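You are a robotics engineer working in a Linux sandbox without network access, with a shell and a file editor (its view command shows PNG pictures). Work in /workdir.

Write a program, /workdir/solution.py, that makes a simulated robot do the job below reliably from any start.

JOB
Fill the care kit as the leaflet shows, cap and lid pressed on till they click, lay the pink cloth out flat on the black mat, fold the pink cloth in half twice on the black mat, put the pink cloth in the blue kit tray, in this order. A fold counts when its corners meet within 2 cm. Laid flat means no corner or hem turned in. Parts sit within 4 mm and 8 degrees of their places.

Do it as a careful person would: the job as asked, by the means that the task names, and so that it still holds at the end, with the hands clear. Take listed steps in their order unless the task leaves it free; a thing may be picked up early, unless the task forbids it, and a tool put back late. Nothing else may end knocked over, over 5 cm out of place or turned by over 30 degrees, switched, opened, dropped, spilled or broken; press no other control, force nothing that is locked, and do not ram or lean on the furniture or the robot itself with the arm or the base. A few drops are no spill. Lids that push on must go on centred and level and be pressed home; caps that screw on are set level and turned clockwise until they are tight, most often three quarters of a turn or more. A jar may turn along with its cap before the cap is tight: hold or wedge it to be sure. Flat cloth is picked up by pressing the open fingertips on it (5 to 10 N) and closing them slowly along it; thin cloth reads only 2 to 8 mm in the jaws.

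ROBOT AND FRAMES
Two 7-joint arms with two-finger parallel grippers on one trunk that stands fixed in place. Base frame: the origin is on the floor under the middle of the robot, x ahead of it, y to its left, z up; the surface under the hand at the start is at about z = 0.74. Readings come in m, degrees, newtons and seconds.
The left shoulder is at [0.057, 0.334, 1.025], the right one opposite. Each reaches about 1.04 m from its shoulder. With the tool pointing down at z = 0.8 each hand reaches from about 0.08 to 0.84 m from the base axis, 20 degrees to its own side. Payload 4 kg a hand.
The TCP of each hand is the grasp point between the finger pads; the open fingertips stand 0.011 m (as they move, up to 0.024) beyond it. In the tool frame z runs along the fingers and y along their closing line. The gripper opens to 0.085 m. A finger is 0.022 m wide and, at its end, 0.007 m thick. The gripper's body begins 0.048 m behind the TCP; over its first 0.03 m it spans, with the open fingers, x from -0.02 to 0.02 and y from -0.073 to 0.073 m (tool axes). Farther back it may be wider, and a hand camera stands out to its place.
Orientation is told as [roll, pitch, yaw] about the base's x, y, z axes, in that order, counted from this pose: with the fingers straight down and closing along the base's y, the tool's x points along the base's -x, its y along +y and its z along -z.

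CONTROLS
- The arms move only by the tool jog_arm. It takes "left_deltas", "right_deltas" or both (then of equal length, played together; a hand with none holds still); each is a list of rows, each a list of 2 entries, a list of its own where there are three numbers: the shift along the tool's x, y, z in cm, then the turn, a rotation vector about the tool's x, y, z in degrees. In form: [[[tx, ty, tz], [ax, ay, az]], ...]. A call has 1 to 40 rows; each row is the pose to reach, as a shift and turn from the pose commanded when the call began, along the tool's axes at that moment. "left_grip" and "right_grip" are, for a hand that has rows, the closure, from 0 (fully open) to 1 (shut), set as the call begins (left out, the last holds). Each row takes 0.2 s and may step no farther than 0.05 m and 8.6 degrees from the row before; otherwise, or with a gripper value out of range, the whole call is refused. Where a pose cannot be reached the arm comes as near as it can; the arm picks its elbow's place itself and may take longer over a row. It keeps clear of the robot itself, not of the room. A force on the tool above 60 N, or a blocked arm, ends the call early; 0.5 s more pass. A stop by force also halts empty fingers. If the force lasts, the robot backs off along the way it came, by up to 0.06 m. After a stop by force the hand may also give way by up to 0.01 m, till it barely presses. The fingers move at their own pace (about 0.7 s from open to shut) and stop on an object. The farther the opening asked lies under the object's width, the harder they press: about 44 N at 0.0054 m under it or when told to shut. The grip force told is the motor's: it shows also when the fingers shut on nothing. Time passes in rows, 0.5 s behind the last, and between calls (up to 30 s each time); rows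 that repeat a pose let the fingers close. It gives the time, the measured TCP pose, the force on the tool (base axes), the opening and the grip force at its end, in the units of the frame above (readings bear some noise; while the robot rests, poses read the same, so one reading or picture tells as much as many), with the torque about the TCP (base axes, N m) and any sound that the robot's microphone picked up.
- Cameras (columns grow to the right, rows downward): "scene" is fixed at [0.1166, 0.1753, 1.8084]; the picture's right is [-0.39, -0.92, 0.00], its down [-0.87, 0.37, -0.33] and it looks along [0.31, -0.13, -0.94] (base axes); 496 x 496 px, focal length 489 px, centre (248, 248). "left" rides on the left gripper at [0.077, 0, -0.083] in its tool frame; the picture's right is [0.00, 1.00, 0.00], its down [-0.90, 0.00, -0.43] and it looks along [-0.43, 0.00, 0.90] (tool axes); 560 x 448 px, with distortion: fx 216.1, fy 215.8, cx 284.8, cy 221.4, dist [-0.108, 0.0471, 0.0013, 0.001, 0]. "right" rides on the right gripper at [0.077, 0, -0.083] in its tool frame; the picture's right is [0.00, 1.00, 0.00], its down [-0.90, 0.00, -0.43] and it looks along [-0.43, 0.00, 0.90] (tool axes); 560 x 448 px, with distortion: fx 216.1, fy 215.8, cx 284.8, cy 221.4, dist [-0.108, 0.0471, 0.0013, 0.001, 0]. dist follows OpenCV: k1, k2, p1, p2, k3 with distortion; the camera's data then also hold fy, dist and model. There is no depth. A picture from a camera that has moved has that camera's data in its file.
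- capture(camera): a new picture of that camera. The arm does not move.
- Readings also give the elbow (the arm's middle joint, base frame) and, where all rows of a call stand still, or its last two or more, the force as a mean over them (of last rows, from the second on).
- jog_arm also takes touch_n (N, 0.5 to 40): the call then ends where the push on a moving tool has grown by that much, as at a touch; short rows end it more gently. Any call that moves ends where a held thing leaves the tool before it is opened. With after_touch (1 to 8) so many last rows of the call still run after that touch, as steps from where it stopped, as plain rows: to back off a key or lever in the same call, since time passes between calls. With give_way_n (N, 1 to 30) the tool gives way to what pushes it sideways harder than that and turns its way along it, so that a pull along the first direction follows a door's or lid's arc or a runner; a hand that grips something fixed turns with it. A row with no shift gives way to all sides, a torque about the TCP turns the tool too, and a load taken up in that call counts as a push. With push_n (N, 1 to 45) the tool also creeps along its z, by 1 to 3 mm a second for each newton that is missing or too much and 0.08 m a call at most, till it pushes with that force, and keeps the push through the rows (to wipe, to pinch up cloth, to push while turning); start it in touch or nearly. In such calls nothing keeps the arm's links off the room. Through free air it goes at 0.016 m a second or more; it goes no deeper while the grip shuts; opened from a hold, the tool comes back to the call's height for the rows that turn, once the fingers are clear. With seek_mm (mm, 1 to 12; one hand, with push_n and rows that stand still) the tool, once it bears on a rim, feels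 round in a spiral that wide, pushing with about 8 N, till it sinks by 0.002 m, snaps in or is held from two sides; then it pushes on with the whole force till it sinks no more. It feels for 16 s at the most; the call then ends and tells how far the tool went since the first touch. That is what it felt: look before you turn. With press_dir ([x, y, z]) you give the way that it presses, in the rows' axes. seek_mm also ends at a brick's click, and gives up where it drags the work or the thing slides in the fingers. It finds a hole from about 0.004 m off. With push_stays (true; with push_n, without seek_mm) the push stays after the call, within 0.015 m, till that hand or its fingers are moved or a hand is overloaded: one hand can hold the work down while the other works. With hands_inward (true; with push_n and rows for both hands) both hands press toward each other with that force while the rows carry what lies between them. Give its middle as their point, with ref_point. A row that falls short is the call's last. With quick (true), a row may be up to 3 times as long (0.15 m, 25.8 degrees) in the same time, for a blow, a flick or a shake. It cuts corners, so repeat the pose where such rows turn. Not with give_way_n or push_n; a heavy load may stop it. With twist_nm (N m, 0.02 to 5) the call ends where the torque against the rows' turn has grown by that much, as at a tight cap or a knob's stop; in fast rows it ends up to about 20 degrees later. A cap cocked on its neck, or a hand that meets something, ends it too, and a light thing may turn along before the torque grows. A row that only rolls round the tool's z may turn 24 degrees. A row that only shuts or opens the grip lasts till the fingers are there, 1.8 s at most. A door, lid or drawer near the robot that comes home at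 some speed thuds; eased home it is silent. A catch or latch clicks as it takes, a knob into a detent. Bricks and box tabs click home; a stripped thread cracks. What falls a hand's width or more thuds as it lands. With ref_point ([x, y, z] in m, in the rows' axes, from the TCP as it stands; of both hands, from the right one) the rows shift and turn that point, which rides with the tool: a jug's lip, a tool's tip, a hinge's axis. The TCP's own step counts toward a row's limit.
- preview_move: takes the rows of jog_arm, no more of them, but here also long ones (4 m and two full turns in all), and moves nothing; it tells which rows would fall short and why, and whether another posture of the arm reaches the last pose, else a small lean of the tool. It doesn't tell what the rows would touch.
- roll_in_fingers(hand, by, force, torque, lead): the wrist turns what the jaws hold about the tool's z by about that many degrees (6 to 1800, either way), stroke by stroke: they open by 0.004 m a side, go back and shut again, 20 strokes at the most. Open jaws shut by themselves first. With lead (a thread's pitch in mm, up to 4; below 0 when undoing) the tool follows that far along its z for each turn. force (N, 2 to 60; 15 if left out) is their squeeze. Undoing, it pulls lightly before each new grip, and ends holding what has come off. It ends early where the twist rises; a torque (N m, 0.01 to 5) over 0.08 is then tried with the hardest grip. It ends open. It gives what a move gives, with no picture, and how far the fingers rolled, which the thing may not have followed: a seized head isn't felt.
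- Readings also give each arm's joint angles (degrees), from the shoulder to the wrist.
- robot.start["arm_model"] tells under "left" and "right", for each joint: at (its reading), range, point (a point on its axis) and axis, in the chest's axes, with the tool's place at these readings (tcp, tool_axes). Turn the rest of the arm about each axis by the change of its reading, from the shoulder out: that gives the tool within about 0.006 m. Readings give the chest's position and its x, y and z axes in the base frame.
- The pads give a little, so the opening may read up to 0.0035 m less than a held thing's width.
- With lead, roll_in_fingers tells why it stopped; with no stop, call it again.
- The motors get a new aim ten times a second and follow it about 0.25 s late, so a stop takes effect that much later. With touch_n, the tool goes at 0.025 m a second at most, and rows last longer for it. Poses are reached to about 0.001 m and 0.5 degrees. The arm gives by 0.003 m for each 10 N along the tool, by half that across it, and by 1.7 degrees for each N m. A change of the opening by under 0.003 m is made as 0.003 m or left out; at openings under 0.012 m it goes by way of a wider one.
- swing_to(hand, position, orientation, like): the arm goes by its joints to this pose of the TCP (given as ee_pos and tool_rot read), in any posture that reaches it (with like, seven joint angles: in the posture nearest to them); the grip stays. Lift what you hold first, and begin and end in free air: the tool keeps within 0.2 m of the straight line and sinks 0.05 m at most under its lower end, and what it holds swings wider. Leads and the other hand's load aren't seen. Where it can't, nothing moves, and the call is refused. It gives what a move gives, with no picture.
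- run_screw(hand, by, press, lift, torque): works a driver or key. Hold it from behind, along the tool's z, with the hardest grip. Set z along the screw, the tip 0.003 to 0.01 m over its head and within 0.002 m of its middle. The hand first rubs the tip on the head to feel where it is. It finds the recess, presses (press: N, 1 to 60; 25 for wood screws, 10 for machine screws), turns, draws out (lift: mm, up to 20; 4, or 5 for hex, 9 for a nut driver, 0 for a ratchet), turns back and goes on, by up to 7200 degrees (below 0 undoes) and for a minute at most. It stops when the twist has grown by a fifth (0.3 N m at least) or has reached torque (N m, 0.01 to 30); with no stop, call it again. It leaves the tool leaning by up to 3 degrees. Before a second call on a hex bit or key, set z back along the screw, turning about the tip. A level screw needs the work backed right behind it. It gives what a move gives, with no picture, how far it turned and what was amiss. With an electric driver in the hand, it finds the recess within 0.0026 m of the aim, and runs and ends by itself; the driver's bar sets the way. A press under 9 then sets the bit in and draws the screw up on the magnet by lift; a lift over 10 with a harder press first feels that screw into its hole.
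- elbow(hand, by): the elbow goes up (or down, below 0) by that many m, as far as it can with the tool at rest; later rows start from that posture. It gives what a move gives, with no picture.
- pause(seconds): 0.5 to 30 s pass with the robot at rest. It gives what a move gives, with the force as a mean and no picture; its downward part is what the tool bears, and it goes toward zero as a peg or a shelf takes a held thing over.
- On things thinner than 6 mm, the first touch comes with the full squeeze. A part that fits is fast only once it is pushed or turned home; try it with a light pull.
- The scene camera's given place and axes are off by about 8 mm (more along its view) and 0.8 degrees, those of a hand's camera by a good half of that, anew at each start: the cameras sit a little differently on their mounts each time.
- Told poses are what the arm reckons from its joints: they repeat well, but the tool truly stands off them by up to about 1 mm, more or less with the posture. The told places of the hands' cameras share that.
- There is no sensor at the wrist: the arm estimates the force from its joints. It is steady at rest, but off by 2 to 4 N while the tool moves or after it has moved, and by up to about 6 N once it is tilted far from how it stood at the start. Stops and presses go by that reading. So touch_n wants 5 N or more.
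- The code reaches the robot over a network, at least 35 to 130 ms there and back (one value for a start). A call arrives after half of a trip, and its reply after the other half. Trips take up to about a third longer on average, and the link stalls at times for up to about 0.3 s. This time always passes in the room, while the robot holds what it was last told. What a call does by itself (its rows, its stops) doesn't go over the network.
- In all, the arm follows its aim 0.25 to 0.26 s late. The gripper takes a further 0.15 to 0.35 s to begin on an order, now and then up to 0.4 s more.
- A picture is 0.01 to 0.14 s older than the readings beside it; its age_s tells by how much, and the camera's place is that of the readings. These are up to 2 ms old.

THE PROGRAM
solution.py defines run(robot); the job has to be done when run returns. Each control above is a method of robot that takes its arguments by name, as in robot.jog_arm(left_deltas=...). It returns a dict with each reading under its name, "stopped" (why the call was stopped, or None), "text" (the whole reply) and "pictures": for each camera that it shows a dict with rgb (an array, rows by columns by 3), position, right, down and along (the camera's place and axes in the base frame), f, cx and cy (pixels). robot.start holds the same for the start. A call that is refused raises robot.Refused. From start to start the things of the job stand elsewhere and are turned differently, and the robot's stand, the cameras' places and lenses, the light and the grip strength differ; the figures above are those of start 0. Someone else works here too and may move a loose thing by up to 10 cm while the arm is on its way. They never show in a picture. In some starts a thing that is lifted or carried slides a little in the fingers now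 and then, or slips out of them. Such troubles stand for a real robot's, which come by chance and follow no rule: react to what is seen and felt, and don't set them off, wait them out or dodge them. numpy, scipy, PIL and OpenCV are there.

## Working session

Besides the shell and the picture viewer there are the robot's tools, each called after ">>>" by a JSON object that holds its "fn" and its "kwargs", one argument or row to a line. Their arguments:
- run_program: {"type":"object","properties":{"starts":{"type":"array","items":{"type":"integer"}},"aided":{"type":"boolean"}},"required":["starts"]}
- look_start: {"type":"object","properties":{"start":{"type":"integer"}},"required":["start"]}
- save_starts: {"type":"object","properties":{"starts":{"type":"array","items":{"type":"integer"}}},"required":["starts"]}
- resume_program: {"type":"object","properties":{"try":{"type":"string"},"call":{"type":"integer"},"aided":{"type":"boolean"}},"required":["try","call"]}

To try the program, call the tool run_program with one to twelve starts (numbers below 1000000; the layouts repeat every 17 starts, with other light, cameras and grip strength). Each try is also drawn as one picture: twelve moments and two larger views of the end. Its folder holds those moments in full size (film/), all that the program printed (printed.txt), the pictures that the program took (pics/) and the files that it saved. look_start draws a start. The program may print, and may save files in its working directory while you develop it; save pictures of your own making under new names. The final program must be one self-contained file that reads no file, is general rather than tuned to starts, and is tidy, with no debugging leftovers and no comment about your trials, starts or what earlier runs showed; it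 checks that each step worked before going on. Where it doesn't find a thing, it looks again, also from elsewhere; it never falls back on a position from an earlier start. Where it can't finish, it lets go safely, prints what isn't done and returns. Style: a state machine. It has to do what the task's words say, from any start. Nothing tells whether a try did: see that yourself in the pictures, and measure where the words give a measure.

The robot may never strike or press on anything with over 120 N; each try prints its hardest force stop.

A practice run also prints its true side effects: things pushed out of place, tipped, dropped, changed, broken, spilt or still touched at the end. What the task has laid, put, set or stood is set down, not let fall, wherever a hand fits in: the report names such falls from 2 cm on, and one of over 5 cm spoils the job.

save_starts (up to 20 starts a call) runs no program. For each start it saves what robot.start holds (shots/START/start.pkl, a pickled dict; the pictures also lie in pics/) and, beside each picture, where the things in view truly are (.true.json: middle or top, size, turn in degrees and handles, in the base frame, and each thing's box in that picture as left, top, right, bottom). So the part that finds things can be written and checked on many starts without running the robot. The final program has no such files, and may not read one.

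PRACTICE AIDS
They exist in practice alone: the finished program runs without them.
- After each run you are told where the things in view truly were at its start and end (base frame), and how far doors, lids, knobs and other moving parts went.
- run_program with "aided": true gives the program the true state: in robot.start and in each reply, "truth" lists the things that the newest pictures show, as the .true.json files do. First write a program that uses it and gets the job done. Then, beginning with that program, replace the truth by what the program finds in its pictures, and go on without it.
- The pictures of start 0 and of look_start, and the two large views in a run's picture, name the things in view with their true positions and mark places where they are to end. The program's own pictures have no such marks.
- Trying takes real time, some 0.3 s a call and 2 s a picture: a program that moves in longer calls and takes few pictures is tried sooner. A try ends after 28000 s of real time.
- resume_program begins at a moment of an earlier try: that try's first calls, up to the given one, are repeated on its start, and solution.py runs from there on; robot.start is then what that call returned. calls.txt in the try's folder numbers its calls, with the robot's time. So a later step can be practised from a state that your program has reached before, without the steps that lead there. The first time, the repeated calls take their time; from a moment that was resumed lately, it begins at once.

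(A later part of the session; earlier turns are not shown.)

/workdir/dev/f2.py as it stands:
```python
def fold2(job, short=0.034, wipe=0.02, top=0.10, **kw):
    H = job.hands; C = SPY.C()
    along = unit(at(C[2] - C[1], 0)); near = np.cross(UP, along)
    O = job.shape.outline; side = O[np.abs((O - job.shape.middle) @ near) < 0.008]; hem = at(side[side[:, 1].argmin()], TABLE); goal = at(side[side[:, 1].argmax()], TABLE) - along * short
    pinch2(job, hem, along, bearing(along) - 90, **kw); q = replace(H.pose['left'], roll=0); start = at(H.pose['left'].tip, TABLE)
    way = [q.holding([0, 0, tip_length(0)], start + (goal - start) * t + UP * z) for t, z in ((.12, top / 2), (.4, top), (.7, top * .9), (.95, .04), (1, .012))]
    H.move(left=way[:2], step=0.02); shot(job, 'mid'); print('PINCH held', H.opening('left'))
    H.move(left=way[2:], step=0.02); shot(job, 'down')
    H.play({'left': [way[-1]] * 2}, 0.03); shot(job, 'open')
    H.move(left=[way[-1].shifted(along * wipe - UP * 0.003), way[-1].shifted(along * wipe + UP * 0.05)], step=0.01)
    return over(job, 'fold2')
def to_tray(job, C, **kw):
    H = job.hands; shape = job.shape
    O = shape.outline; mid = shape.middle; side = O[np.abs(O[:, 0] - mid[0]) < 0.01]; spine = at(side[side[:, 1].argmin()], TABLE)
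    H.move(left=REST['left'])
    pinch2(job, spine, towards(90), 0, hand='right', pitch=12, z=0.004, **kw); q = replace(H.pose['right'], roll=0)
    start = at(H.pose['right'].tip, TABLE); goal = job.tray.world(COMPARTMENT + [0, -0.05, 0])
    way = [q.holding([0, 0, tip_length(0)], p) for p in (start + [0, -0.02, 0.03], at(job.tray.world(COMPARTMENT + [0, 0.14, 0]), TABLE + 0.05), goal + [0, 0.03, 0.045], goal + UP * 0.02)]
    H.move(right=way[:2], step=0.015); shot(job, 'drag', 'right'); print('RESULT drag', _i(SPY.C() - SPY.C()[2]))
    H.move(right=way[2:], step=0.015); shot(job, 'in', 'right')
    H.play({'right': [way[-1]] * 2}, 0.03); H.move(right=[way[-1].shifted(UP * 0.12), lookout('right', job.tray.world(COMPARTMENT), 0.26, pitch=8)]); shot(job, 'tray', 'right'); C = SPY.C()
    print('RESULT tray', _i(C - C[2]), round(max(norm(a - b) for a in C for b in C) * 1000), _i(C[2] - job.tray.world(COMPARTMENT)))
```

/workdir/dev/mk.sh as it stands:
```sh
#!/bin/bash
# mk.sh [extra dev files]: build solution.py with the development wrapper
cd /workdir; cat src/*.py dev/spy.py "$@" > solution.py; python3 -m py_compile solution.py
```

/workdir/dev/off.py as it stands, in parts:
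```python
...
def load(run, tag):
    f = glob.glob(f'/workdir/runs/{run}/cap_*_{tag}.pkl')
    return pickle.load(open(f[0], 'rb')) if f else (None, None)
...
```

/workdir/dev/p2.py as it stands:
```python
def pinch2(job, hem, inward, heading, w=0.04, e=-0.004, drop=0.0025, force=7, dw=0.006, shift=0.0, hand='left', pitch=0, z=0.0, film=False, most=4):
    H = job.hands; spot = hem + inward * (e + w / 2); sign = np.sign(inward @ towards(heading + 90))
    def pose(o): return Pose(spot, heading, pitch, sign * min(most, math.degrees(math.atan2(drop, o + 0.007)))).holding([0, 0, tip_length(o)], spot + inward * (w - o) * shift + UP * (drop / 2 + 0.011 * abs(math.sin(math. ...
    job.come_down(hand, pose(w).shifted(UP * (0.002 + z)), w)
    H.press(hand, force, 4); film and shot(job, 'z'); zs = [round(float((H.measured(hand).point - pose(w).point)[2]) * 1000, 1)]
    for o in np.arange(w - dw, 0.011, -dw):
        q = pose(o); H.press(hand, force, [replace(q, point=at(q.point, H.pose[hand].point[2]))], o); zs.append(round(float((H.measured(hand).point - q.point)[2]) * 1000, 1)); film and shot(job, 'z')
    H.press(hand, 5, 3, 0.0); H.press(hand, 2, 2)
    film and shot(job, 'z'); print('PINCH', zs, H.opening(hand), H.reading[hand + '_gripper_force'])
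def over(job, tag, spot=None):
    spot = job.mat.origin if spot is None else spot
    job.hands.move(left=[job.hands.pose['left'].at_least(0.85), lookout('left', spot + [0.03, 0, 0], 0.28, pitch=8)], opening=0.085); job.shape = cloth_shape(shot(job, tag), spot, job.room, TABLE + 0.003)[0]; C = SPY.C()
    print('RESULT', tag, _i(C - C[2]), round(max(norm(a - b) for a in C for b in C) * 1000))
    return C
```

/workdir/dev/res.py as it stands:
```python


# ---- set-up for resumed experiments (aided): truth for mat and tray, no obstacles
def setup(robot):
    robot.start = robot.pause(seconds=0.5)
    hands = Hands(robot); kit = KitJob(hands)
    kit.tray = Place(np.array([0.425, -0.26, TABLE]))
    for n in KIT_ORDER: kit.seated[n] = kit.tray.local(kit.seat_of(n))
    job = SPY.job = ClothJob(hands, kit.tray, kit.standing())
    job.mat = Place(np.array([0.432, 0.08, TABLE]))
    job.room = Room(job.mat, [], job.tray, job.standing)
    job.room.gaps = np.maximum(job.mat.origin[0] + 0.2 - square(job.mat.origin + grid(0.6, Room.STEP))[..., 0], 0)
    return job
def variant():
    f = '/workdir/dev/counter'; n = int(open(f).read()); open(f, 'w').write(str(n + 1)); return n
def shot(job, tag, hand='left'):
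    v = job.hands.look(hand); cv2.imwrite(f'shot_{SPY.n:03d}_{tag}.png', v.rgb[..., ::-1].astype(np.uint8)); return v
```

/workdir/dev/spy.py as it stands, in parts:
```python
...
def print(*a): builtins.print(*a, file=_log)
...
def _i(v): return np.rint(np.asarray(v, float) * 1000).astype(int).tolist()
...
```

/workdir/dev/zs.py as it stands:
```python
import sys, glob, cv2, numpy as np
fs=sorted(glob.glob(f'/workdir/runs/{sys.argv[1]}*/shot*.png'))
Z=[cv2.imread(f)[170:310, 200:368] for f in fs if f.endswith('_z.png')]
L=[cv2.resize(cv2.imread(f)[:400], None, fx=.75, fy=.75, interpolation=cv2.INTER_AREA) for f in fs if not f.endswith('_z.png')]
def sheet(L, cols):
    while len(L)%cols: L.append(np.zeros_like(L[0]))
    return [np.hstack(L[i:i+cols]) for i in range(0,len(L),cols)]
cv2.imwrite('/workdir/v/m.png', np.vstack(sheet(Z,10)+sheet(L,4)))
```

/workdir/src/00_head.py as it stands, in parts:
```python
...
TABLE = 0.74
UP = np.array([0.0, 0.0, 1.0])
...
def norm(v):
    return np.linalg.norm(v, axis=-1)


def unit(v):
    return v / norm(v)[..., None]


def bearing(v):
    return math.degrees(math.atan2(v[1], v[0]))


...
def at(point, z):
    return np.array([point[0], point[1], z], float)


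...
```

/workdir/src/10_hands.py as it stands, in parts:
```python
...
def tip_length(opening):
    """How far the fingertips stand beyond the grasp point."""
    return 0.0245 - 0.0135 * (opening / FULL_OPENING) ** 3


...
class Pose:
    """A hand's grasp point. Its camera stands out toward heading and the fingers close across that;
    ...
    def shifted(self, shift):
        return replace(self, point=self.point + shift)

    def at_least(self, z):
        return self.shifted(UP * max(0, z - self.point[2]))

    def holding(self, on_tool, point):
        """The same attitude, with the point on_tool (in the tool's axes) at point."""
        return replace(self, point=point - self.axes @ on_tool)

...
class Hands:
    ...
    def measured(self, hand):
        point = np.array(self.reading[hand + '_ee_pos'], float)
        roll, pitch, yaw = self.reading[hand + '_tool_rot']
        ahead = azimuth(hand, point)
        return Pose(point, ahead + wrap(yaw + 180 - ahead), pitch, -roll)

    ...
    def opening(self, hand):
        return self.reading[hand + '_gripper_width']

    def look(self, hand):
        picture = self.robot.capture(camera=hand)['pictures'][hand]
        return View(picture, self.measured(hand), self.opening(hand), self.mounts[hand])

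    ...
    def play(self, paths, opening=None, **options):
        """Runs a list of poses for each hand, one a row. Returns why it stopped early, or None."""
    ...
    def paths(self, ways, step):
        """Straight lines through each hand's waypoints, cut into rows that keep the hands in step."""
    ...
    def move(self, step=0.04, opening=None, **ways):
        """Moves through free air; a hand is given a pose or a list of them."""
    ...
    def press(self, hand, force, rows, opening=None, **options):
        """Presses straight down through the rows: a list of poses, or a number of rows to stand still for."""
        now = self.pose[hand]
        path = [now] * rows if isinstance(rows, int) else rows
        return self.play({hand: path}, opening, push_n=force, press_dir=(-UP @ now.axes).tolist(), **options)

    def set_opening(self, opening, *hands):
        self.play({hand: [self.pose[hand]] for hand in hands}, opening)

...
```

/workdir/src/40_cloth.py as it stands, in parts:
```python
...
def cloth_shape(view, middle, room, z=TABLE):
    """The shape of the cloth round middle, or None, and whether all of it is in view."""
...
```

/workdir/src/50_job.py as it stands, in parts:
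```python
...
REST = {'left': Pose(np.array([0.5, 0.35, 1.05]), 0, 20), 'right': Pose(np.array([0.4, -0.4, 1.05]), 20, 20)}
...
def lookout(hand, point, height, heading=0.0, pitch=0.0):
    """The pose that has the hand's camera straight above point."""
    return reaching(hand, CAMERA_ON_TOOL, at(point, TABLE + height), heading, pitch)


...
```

View /workdir/v/m.png

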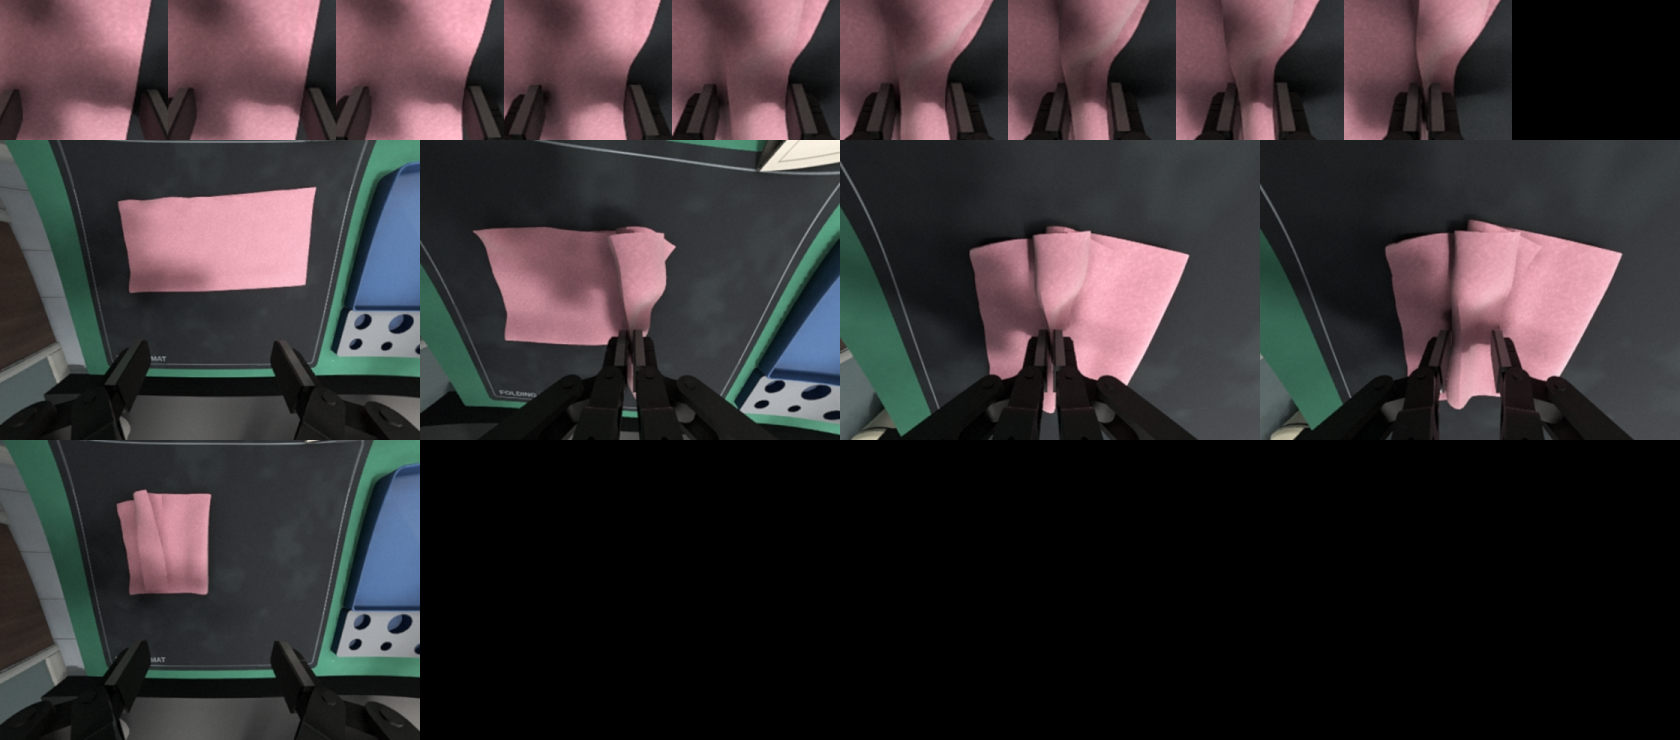

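```bash
cd /workdir; cat >> dev/f2.py <<'E'
def iron(job, start, along, heading, w=0.07, force=5, dw=0.012, hand='left', film=False):
    """start: between the shut fingertips"""
    H = job.hands
    def pose(o): return Pose(start, heading).holding([0, 0, tip_length(o)], start + along * o / 2)
    H.move(**{hand: [H.pose[hand].at_least(TABLE + 0.06), pose(0).shifted(UP * 0.04), pose(0).shifted(UP * 0.012)]}, opening=0.0, step=0.03)
    H.press(hand, force, 4); film and shot(job, 'z'); zs = []; last = 0
    for o in np.arange(dw, w + 0.001, dw):
        zs.append(round(float((H.measured(hand).point - pose(last).point)[2]) * 1000, 1))
        H.press(hand, force, [H.pose[hand].shifted(pose(o).point - pose(last).point)], o); last = o; film and shot(job, 'z')
    print('PINCH iron', zs, _i(SPY.C() - SPY.C()[2]))
    H.move(**{hand: H.pose[hand].shifted(UP * 0.04)})
E
sed -i 's/    return over(job, .fold2.)/    job.goal = goal; job.along = along\n    return over(job, "fold2")/' dev/f2.py
cat > dev/e14.py <<'E'
def _run(robot):
    job = setup(robot); H = job.hands; H.mounts['left'] = np.array([0.00025, 0.00195, -0.0047, 0.00213, -0.0015, 0.0072])
    H.move(right=REST['right']); C = over(job, 'fold1')
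    f, t = TESTS[variant()]
    C = fold2(job, **f)
    for k in range(2):
        iron(job, job.goal - job.along * 0.008, job.along, bearing(job.along) - 90, film=k == 0); C = over(job, 'ironed')
    if t and norm(C[1] - C[2]) < 0.04: to_tray(job, C, **t)
TESTS = [(dict(w=0.06, shift=0.5, dw=0.007, drop=0.003, short=0.052, wipe=0.0, top=0.085), dict(w=0.045, e=-0.006, drop=0.005, shift=0.5, most=6))]
E
sed -i "s/; shot(job, 'down')//; s/; shot(job, 'open')//; s/\[0, -0.05, 0\]/[0, -0.035, 0]/" dev/f2.py
echo 0 > dev/counter; dev/mk.sh dev/res.py dev/p2.py dev/f2.py dev/e14.py
```

```text
(no output)
```

>>> {"fn": "resume_program", "kwargs": {
  "try": "015_start16",
  "call": 102,
  "aided": true
}}

```text
start 16: the program ran to its end; ended at 298 s after 48 calls; force stops 0; side effects: none; picture: runs/039_start16/film.png
truly, at the start (base frame, m): blue mist bottle middle [0.272, -0.573, 0.784], turned 11.0 degrees; red dust blower middle [0.515, -0.448, 0.784], turned 177.0 degrees; silver polish tin middle [0.275, -0.458, 0.755], turned -63.0 degrees; brown dropper bottle middle [0.399, -0.407, 0.774], turned 155.0 degrees; green swab tube middle [0.582, -0.399, 0.773], turned -68.0 degrees; yellow port brush middle [0.44, -0.506, 0.77], turned -65.0 degrees; orange pump cap middle [0.391, -0.458, 0.754], turned -70.0 degrees; purple tin lid middle [0.362, -0.528, 0.745], turned 7.0 degrees; pink cloth middle [0.716, 0.1, 0.761], its own corners [[0.788, 0.025, 0.748], [0.738, 0.111, 0.743], [0.696, 0.21, 0.741], [0.672, 0.021, 0.742]], 29% lying open; black mat top [0.432, 0.08, 0.74], turned -90.0 degrees; kit case top [0.472, -0.26, 0.744], turned -90.0 degrees; blue kit tray middle [0.425, -0.26, 0.752], turned -90.0 degrees; pocketed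 middle frame middle [0.447, -0.675, 0.756], turned -90.0 degrees; care kit leaflet middle [0.731, -0.249, 0.873], turned -84.0 degrees; wide parts rest middle [0.447, -0.725, 0.746], turned -90.0 degrees
truly, at the end (base frame, m): blue mist bottle middle [0.272, -0.573, 0.784], turned 11.0 degrees; red dust blower middle [0.515, -0.448, 0.784], turned 177.0 degrees; silver polish tin middle [0.275, -0.458, 0.755], turned -63.0 degrees; brown dropper bottle middle [0.399, -0.407, 0.774], turned 155.0 degrees; green swab tube middle [0.582, -0.399, 0.773], turned -68.0 degrees; yellow port brush middle [0.44, -0.506, 0.77], turned -65.0 degrees; orange pump cap middle [0.391, -0.458, 0.754], turned -70.0 degrees; purple tin lid middle [0.362, -0.528, 0.745], turned 7.0 degrees; pink cloth middle [0.47, 0.181, 0.746], its own corners [[0.517, 0.287, 0.741], [0.512, 0.267, 0.769], [0.53, 0.219, 0.741], [0.541, 0.217, 0.748]], 27% lying open; black mat top [0.432, 0.08, 0.74], turned -90.0 degrees; kit case top [0.472, -0.26, 0.744], turned -90.0 degrees; blue kit tray middle [0.425, -0.26, 0.752], turned -90.0 degrees; pocketed middle frame middle [0.447, -0.675, 0.756], turned -90.0 degrees; care kit leaflet middle [0.731, -0.249, 0.873], turned -84.0 degrees; wide parts rest middle [0.447, -0.725, 0.746], turned -90.0 degrees
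{}
```

```bash
cd /workdir; grep -E "PINCH|TEST|RESULT" runs/039_start16/log.txt; python3 dev/zs.py 039
```

```text
RESULT fold1 [[28, -277, -2], [29, -291, -2], [0, 0, 0], [5, -5, 12]] 292
PINCH [-1.4, -1.9, -1.2, -0.8, -0.6, -0.9, -0.9] 0.0035 5.0
PINCH held 0.0032
RESULT fold2 [[-32, 26, 14], [-20, -13, 36], [0, 0, 0], [6, -10, 14]] 52
PINCH iron [7.1, 7.5, 6.5, 5.1, 4.0] [[-17, 40, 7], [-14, -5, 34], [0, 0, 0], [5, -9, 14]]
RESULT ironed [[-16, 41, 0], [-15, -4, 34], [0, 0, 0], [5, -9, 14]] 56
PINCH iron [7.7, 6.8, 5.8, 3.6, 3.2] [[-13, 68, 0], [-16, 35, 35], [0, 0, 0], [12, -2, 5]]
RESULT ironed [[-13, 68, 0], [-18, 48, 28], [0, 0, 0], [11, -2, 7]] 74
```

View /workdir/v/m.png

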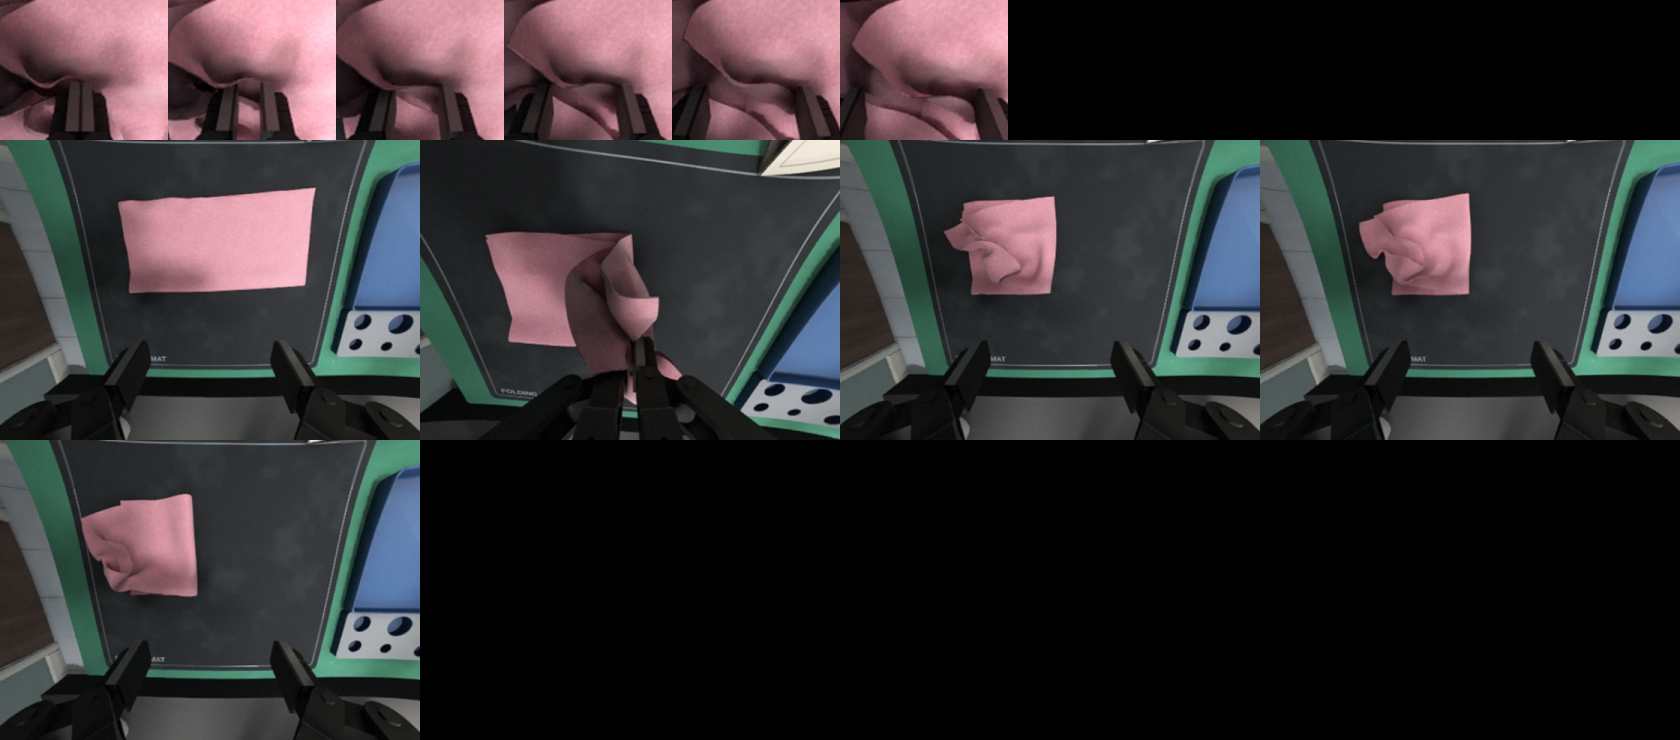

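```bash
cd /workdir; python3 - <<'E'
s=open('dev/p2.py').read()
s=s.replace("math.atan2(drop, o + 0.007)","math.atan2(drop, o)").replace("most=4","most=14").replace("np.arange(w - dw, 0.011, -dw)","np.arange(w - dw, 0.0115, -dw)")
open('dev/p2.py','w').write(s)
E
cat > dev/e13.py <<'E'
def _run(robot):
    job = setup(robot); H = job.hands; H.mounts['left'] = np.array([0.00025, 0.00195, -0.0047, 0.00213, -0.0015, 0.0072])
    H.move(right=REST['right']); C = over(job, 'fold1')
    along = unit(at(C[2] - C[1], 0)); near = np.cross(UP, along)
    for k, (end, off, kw) in enumerate(TESTS[variant()]):
        if k: H.move(left=lookout('left', job.mat.origin + [0.03, 0, 0], 0.28, pitch=8)); job.shape = cloth_shape(H.look('left'), job.mat.origin, job.room, TABLE + 0.003)[0]
        O = job.shape.outline; inward = along * end if end else near; u = np.cross(UP, inward)
        side = O[np.abs((O - job.shape.middle) @ u - off) < 0.011]; hem = at(side[(side @ inward).argmin()], TABLE); hem -= u * ((hem - job.shape.middle) @ u - off)
        pinch2(job, hem, inward, bearing(along) - 90 if end else -90, film=True, **kw); q = H.pose['left']
        stop = H.play(H.paths({'left': q.shifted(UP * 0.03 + inward * 0.005)}, 0.01)); shot(job, 'z'); print('TEST', end, kw, stop, H.opening('left'))
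        H.play(H.paths({'left': q.shifted(UP * 0.006 - inward * 0.012)}, 0.01)); H.set_opening(0.03, 'left'); H.move(left=q.shifted(UP * 0.06), opening=0.085)
A = dict(w=0.036, shift=0.5, drop=0.003, e=-0.002, dw=0.006); B = dict(A, drop=0.0042)
TESTS = [[(1, 0, A), (-1, 0, B), (0, 0, A), (0, 0.075, B), (0, -0.075, dict(A, force=12))]]
E
echo 0 > dev/counter; dev/mk.sh dev/res.py dev/p2.py dev/e13.py; sed -i 's/sheet(Z,10)+sheet(L,4)/sheet(Z,int(sys.argv[2])) if len(sys.argv)>2 else sheet(Z,10)+sheet(L,4)/' dev/zs.py
```

```text
(no output)
```

>>> {"fn": "resume_program", "kwargs": {
  "try": "015_start16",
  "call": 102,
  "aided": true
}}

```text
start 16: the program ran to its end; ended at 371 s after 112 calls; force stops 0; side effects: none; picture: runs/040_start16/film.png
truly, at the start (base frame, m): blue mist bottle middle [0.272, -0.573, 0.784], turned 11.0 degrees; red dust blower middle [0.515, -0.448, 0.784], turned 177.0 degrees; silver polish tin middle [0.275, -0.458, 0.755], turned -63.0 degrees; brown dropper bottle middle [0.399, -0.407, 0.774], turned 155.0 degrees; green swab tube middle [0.582, -0.399, 0.773], turned -68.0 degrees; yellow port brush middle [0.44, -0.506, 0.77], turned -65.0 degrees; orange pump cap middle [0.391, -0.458, 0.754], turned -70.0 degrees; purple tin lid middle [0.362, -0.528, 0.745], turned 7.0 degrees; pink cloth middle [0.716, 0.1, 0.761], its own corners [[0.788, 0.025, 0.748], [0.738, 0.111, 0.743], [0.696, 0.21, 0.741], [0.672, 0.021, 0.742]], 29% lying open; black mat top [0.432, 0.08, 0.74], turned -90.0 degrees; kit case top [0.472, -0.26, 0.744], turned -90.0 degrees; blue kit tray middle [0.425, -0.26, 0.752], turned -90.0 degrees; pocketed middle frame middle [0.447, -0.675, 0.756], turned -90.0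 degrees; care kit leaflet middle [0.731, -0.249, 0.873], turned -84.0 degrees; wide parts rest middle [0.447, -0.725, 0.746], turned -90.0 degrees
truly, at the end (base frame, m): blue mist bottle middle [0.272, -0.573, 0.784], turned 11.0 degrees; red dust blower middle [0.515, -0.448, 0.784], turned 177.0 degrees; silver polish tin middle [0.275, -0.458, 0.755], turned -63.0 degrees; brown dropper bottle middle [0.399, -0.407, 0.774], turned 155.0 degrees; green swab tube middle [0.582, -0.399, 0.773], turned -68.0 degrees; yellow port brush middle [0.44, -0.506, 0.77], turned -65.0 degrees; orange pump cap middle [0.391, -0.458, 0.754], turned -70.0 degrees; purple tin lid middle [0.362, -0.528, 0.745], turned 7.0 degrees; pink cloth middle [0.483, 0.092, 0.743], its own corners [[0.57, -0.034, 0.746], [0.567, -0.045, 0.745], [0.532, 0.233, 0.741], [0.537, 0.233, 0.752]], 49% lying open; black mat top [0.432, 0.08, 0.74], turned -90.0 degrees; kit case top [0.472, -0.26, 0.744], turned -90.0 degrees; blue kit tray middle [0.425, -0.26, 0.752], turned -90.0 degrees; pocketed middle frame middle [0.447, -0.675, 0.756], turned -90.0 degrees; care kit leaflet middle [0.731, -0.249, 0.873], turned -84.0 degrees; wide parts rest middle [0.447, -0.725, 0.746], turned -90.0 degrees
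{}
```

```bash
cd /workdir; grep -E "PINCH|TEST|RESULT" runs/040_start16/log.txt; python3 dev/zs.py 040 7
```

```text
RESULT fold1 [[28, -277, -2], [29, -291, -2], [0, 0, 0], [5, -5, 12]] 292
PINCH [-0.4, -0.1, -0.1, 0.2, 0.3] 0.0007 9.8
TEST 1 {'w': 0.036, 'shift': 0.5, 'drop': 0.003, 'e': -0.002, 'dw': 0.006} None 0.0007
PINCH [-0.2, -0.1, 0.4, 0.6, 0.4] 0.0046 31.4
TEST -1 {'w': 0.036, 'shift': 0.5, 'drop': 0.0042, 'e': -0.002, 'dw': 0.006} None 0.0038
PINCH [-0.8, -0.4, -0.1, 0.2, 0.7] 0.0046 32.1
TEST 0 {'w': 0.036, 'shift': 0.5, 'drop': 0.003, 'e': -0.002, 'dw': 0.006} None 0.0046
PINCH [-0.6, -0.2, 0.3, 0.5, -0.0] 0.0024 4.5
TEST 0 {'w': 0.036, 'shift': 0.5, 'drop': 0.0042, 'e': -0.002, 'dw': 0.006} None 0.0024
PINCH [-1.5, -0.6, -0.0, 0.3, 0.3] 0.0021 9.9
TEST 0 {'w': 0.036, 'shift': 0.5, 'drop': 0.003, 'e': -0.002, 'dw': 0.006, 'force': 12} None 0.0021
```

View /workdir/v/m.png

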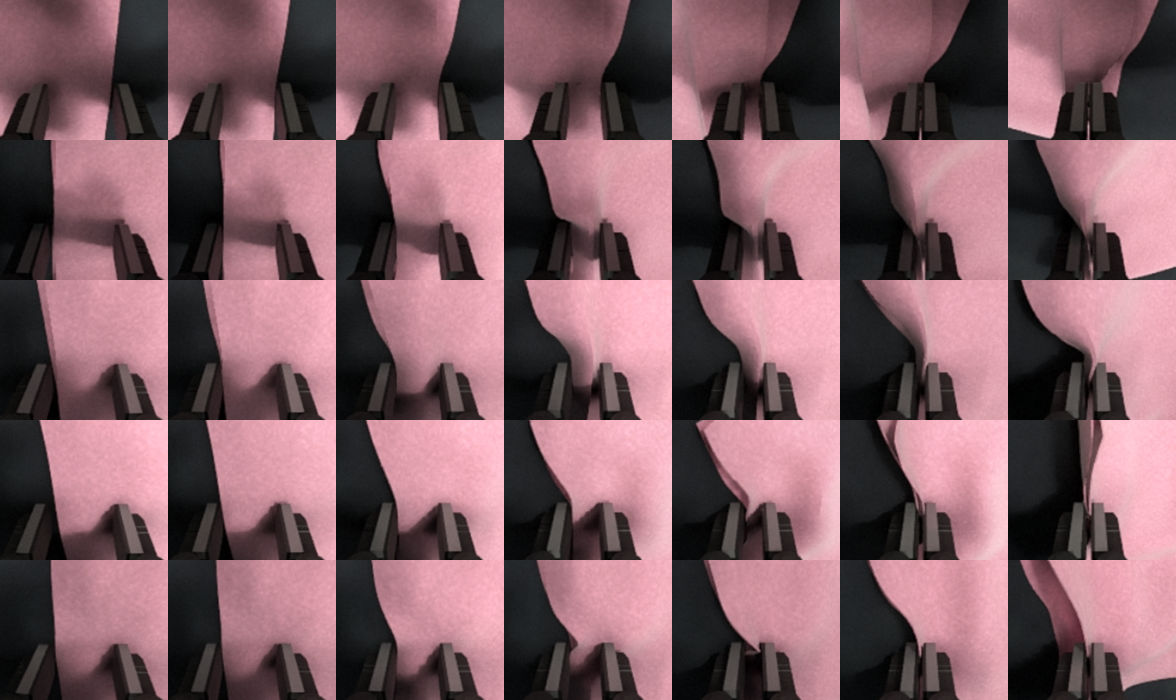

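```bash
cd /workdir; python3 - <<'E'
s=open('dev/p2.py').read()
s=s.replace("math.atan2(drop, o)","math.atan2(np.interp(w - o, [0.012, 0.02], [drop, drop2 or drop]), o)").replace("most=14","most=14, drop2=None")
open('dev/p2.py','w').write(s)
s=open('dev/f2.py').read()
s=s.replace("print('PINCH held', H.opening('left'))","print('PINCH held', H.opening('left'))\n    if SPY.C()[1][2] < TABLE + 0.02 and SPY.C()[1][1] < -0.02: return SPY.C()")
s=s.replace("    H.move(left=way[2:], step=0.02)","    H.move(left=way[2:], step=0.02); shot(job, 'down')")
open('dev/f2.py','w').write(s)
E
cat > dev/e14.py <<'E'
def _run(robot):
    job = setup(robot); H = job.hands; H.mounts['left'] = np.array([0.00025, 0.00195, -0.0047, 0.00213, -0.0015, 0.0072])
    H.move(right=REST['right']); C = over(job, 'fold1')
    f, t = TESTS[variant()]
    C = fold2(job, **f)
    if t and norm(C[1] - C[2]) < 0.04: to_tray(job, C, **t)
TR = dict(w=0.045, e=-0.006, drop=0.004, shift=0.5, most=8)
TESTS = [(dict(w=0.038, e=-0.002, shift=0.5, dw=0.006, drop=0.002, drop2=0.0035, force=12, short=0.030, wipe=0.015, top=0.09, film=True), TR)]
E
echo 0 > dev/counter; dev/mk.sh dev/res.py dev/p2.py dev/f2.py dev/e14.py
```

```text
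(no output)
```

>>> {"fn": "resume_program", "kwargs": {
  "try": "015_start16",
  "call": 102,
  "aided": true
}}

```text
start 16: the program crashed; ended at 249 s after 20 calls; force stops 0; side effects: none; picture: runs/041_start16/film.png
truly, at the start (base frame, m): blue mist bottle middle [0.272, -0.573, 0.784], turned 11.0 degrees; red dust blower middle [0.515, -0.448, 0.784], turned 177.0 degrees; silver polish tin middle [0.275, -0.458, 0.755], turned -63.0 degrees; brown dropper bottle middle [0.399, -0.407, 0.774], turned 155.0 degrees; green swab tube middle [0.582, -0.399, 0.773], turned -68.0 degrees; yellow port brush middle [0.44, -0.506, 0.77], turned -65.0 degrees; orange pump cap middle [0.391, -0.458, 0.754], turned -70.0 degrees; purple tin lid middle [0.362, -0.528, 0.745], turned 7.0 degrees; pink cloth middle [0.716, 0.1, 0.761], its own corners [[0.788, 0.025, 0.748], [0.738, 0.111, 0.743], [0.696, 0.21, 0.741], [0.672, 0.021, 0.742]], 29% lying open; black mat top [0.432, 0.08, 0.74], turned -90.0 degrees; kit case top [0.472, -0.26, 0.744], turned -90.0 degrees; blue kit tray middle [0.425, -0.26, 0.752], turned -90.0 degrees; pocketed middle frame middle [0.447, -0.675, 0.756], turned -90.0 degrees; care kit leaflet middle [0.731, -0.249, 0.873], turned -84.0 degrees; wide parts rest middle [0.447, -0.725, 0.746], turned -90.0 degrees
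truly, at the end (base frame, m): blue mist bottle middle [0.272, -0.573, 0.784], turned 11.0 degrees; red dust blower middle [0.515, -0.448, 0.784], turned 177.0 degrees; silver polish tin middle [0.275, -0.458, 0.755], turned -63.0 degrees; brown dropper bottle middle [0.399, -0.407, 0.774], turned 155.0 degrees; green swab tube middle [0.582, -0.399, 0.773], turned -68.0 degrees; yellow port brush middle [0.44, -0.506, 0.77], turned -65.0 degrees; orange pump cap middle [0.391, -0.458, 0.754], turned -70.0 degrees; purple tin lid middle [0.362, -0.528, 0.745], turned 7.0 degrees; pink cloth middle [0.479, 0.077, 0.743], its own corners [[0.552, -0.052, 0.745], [0.544, -0.065, 0.744], [0.531, 0.219, 0.747], [0.536, 0.215, 0.759]], 48% lying open; black mat top [0.432, 0.08, 0.74], turned -90.0 degrees; kit case top [0.472, -0.26, 0.744], turned -90.0 degrees; blue kit tray middle [0.425, -0.26, 0.752], turned -90.0 degrees; care kit leaflet middle [0.731, -0.249, 0.873], turned -84.0 degrees; pocketed middle frame middle [0.447, -0.675, 0.756], turned -90.0 degrees; wide parts rest middle [0.447, -0.725, 0.746], turned -90.0 degrees
Traceback (most recent call last):
  File "solution.py", line 1351, in run
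    try: _run(SPY)
         ~~~~^^^^^
  File "solution.py", line 1426, in _run
    C = fold2(job, **f)
  File "solution.py", line 1392, in fold2
    H.move(left=way[:2], step=0.02); shot(job, 'mid'); print('PINCH held', H.opening('left'))
    ~~~~~~^^^^^^^^^^^^^^^^^^^^^^^^^
  File "solution.py", line 243, in move
    raise Interrupted(stopped)
<run_path>.Interrupted: stopped in row 4 (left hand): the held thing left the tool; the commanded pose is now the measured one
```

```bash
cd /workdir; grep -E "PINCH|TEST|RESULT" runs/041_start16/log.txt; python3 dev/zs.py 041
```

```text
RESULT fold1 [[28, -277, -2], [29, -291, -2], [0, 0, 0], [5, -5, 12]] 292
PINCH [-1.2, -0.5, -0.2, 0.9, 1.3] 0.0003 31.7
```

View /workdir/v/m.png

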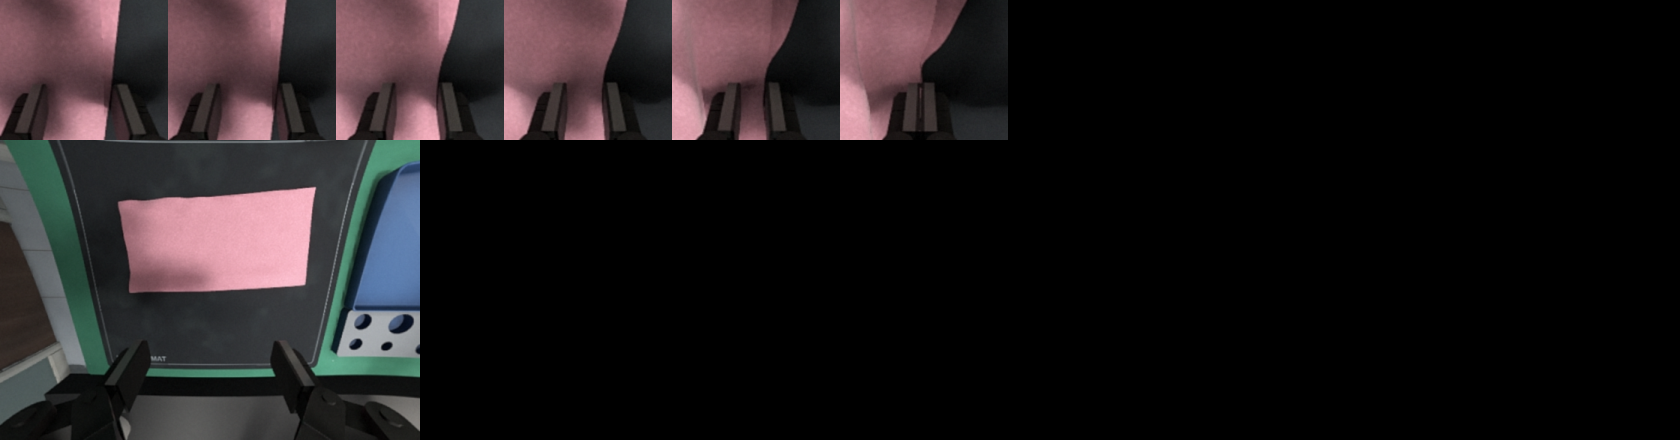

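```bash
cd /workdir
grep -n "cloth\b" runs/015_start16/log.txt | tail -12 | cut -c1-220; ls runs/015_start16 | head -30; sed -n '/def fold/,$p' dev/exp7.py | head -50
```

```text
calls.txt
cap_001_scene.pkl
cap_002_held.pkl
cap_003_side.pkl
cap_004_top.pkl
dbg_004_top.png
film
film.png
log.txt
pics
printed.txt
solution.py
```

```bash
cd /workdir; python3 - <<'E'
import json,glob
for s in range(17):
    T={}
    for f in glob.glob(f'shots/{s}/**/*.true.json',recursive=True):
        d=json.load(open(f)); d=d if isinstance(d,list) else d.get('things',d.get('truth',d))
        for t in d: T[t['name']]=t
    M=T['black mat']['top']; L=T.get('care kit leaflet'); c=T['pink cloth']
    print(s, M[:2], 'leaflet', L and [round(L['centre'][0]-M[0],3), round(L['centre'][1]-M[1],3), L['yaw']], 'cloth', [round(c['centre'][0]-M[0],2), round(c['centre'][1]-M[1],2)], c.get('lies_open'), [[round((p[0]-M[0])*100),round((p[1]-M[1])*100)] for p in c['own_corners']])
E
```

```text
0 [0.482, 0.28] leaflet [0.285, -0.216, -81.0] cloth [0.28, 0.13] 0.22 [[33, 4], [29, 15], [29, 20], [24, 8]]
1 [0.582, 0.08] leaflet None cloth [0.25, 0.09] 0.32 [[27, -3], [28, 9], [27, 21], [17, 2]]
2 [0.482, 0.23] leaflet [0.314, -0.249, -93.0] cloth [0.35, 0.08] 0.33 [[37, -3], [37, 8], [39, 22], [26, 4]]
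3 [0.582, 0.28] leaflet None cloth [0.29, 0.08] 0.32 [[34, -3], [32, 8], [31, 21], [21, 4]]
4 [0.432, 0.18] leaflet [0.324, -0.203, -92.0] cloth [0.29, 0.11] 0.31 [[38, 5], [32, 13], [28, 23], [23, 3]]
5 [0.582, 0.18] leaflet [0.32, -0.275, -93.0] cloth [0.32, 0.12] 0.29 [[40, 1], [34, 10], [34, 22], [26, 3]]
6 [0.582, 0.23] leaflet [0.302, -0.41, -93.0] cloth [0.38, 0.1] 0.32 [[45, 0], [40, 10], [40, 25], [29, 5]]
7 [0.482, 0.28] leaflet [0.306, -0.359, -89.0] cloth [0.38, 0.06] 0.31 [[42, -5], [40, 6], [43, 20], [29, 2]]
8 [0.582, 0.08] leaflet None cloth [0.32, 0.12] 0.28 [[41, 5], [35, 13], [34, 23], [25, 4]]
9 [0.582, 0.23] leaflet None cloth [0.37, 0.08] 0.34 [[38, -5], [39, 8], [41, 20], [28, 4]]
10 [0.482, 0.13] leaflet [0.3, -0.327, -85.0] cloth [0.24, 0.11] 0.27 [[31, 2], [27, 11], [26, 20], [17, 4]]
11 [0.532, 0.28] leaflet [0.33, -0.222, -82.0] cloth [0.32, 0.05] 0.37 [[41, -5], [38, 7], [39, 16], [20, 4]]
12 [0.482, 0.23] leaflet [0.327, -0.288, -93.0] cloth [0.37, 0.07] 0.31 [[41, -2], [38, 6], [38, 19], [30, -2]]
13 [0.582, 0.28] leaflet None cloth [0.32, 0.06] 0.3 [[38, -2], [33, 6], [32, 16], [25, -5]]
14 [0.582, 0.18] leaflet None cloth [0.33, 0.1] 0.34 [[41, 1], [37, 10], [34, 25], [29, 6]]
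15 [0.582, 0.13] leaflet None cloth [0.36, 0.11] 0.31 [[35, 0], [38, 12], [41, 20], [26, 6]]
16 [0.432, 0.08] leaflet [0.299, -0.329, -84.0] cloth [0.28, 0.02] 0.29 [[36, -6], [31, 3], [26, 13], [24, -6]]
```

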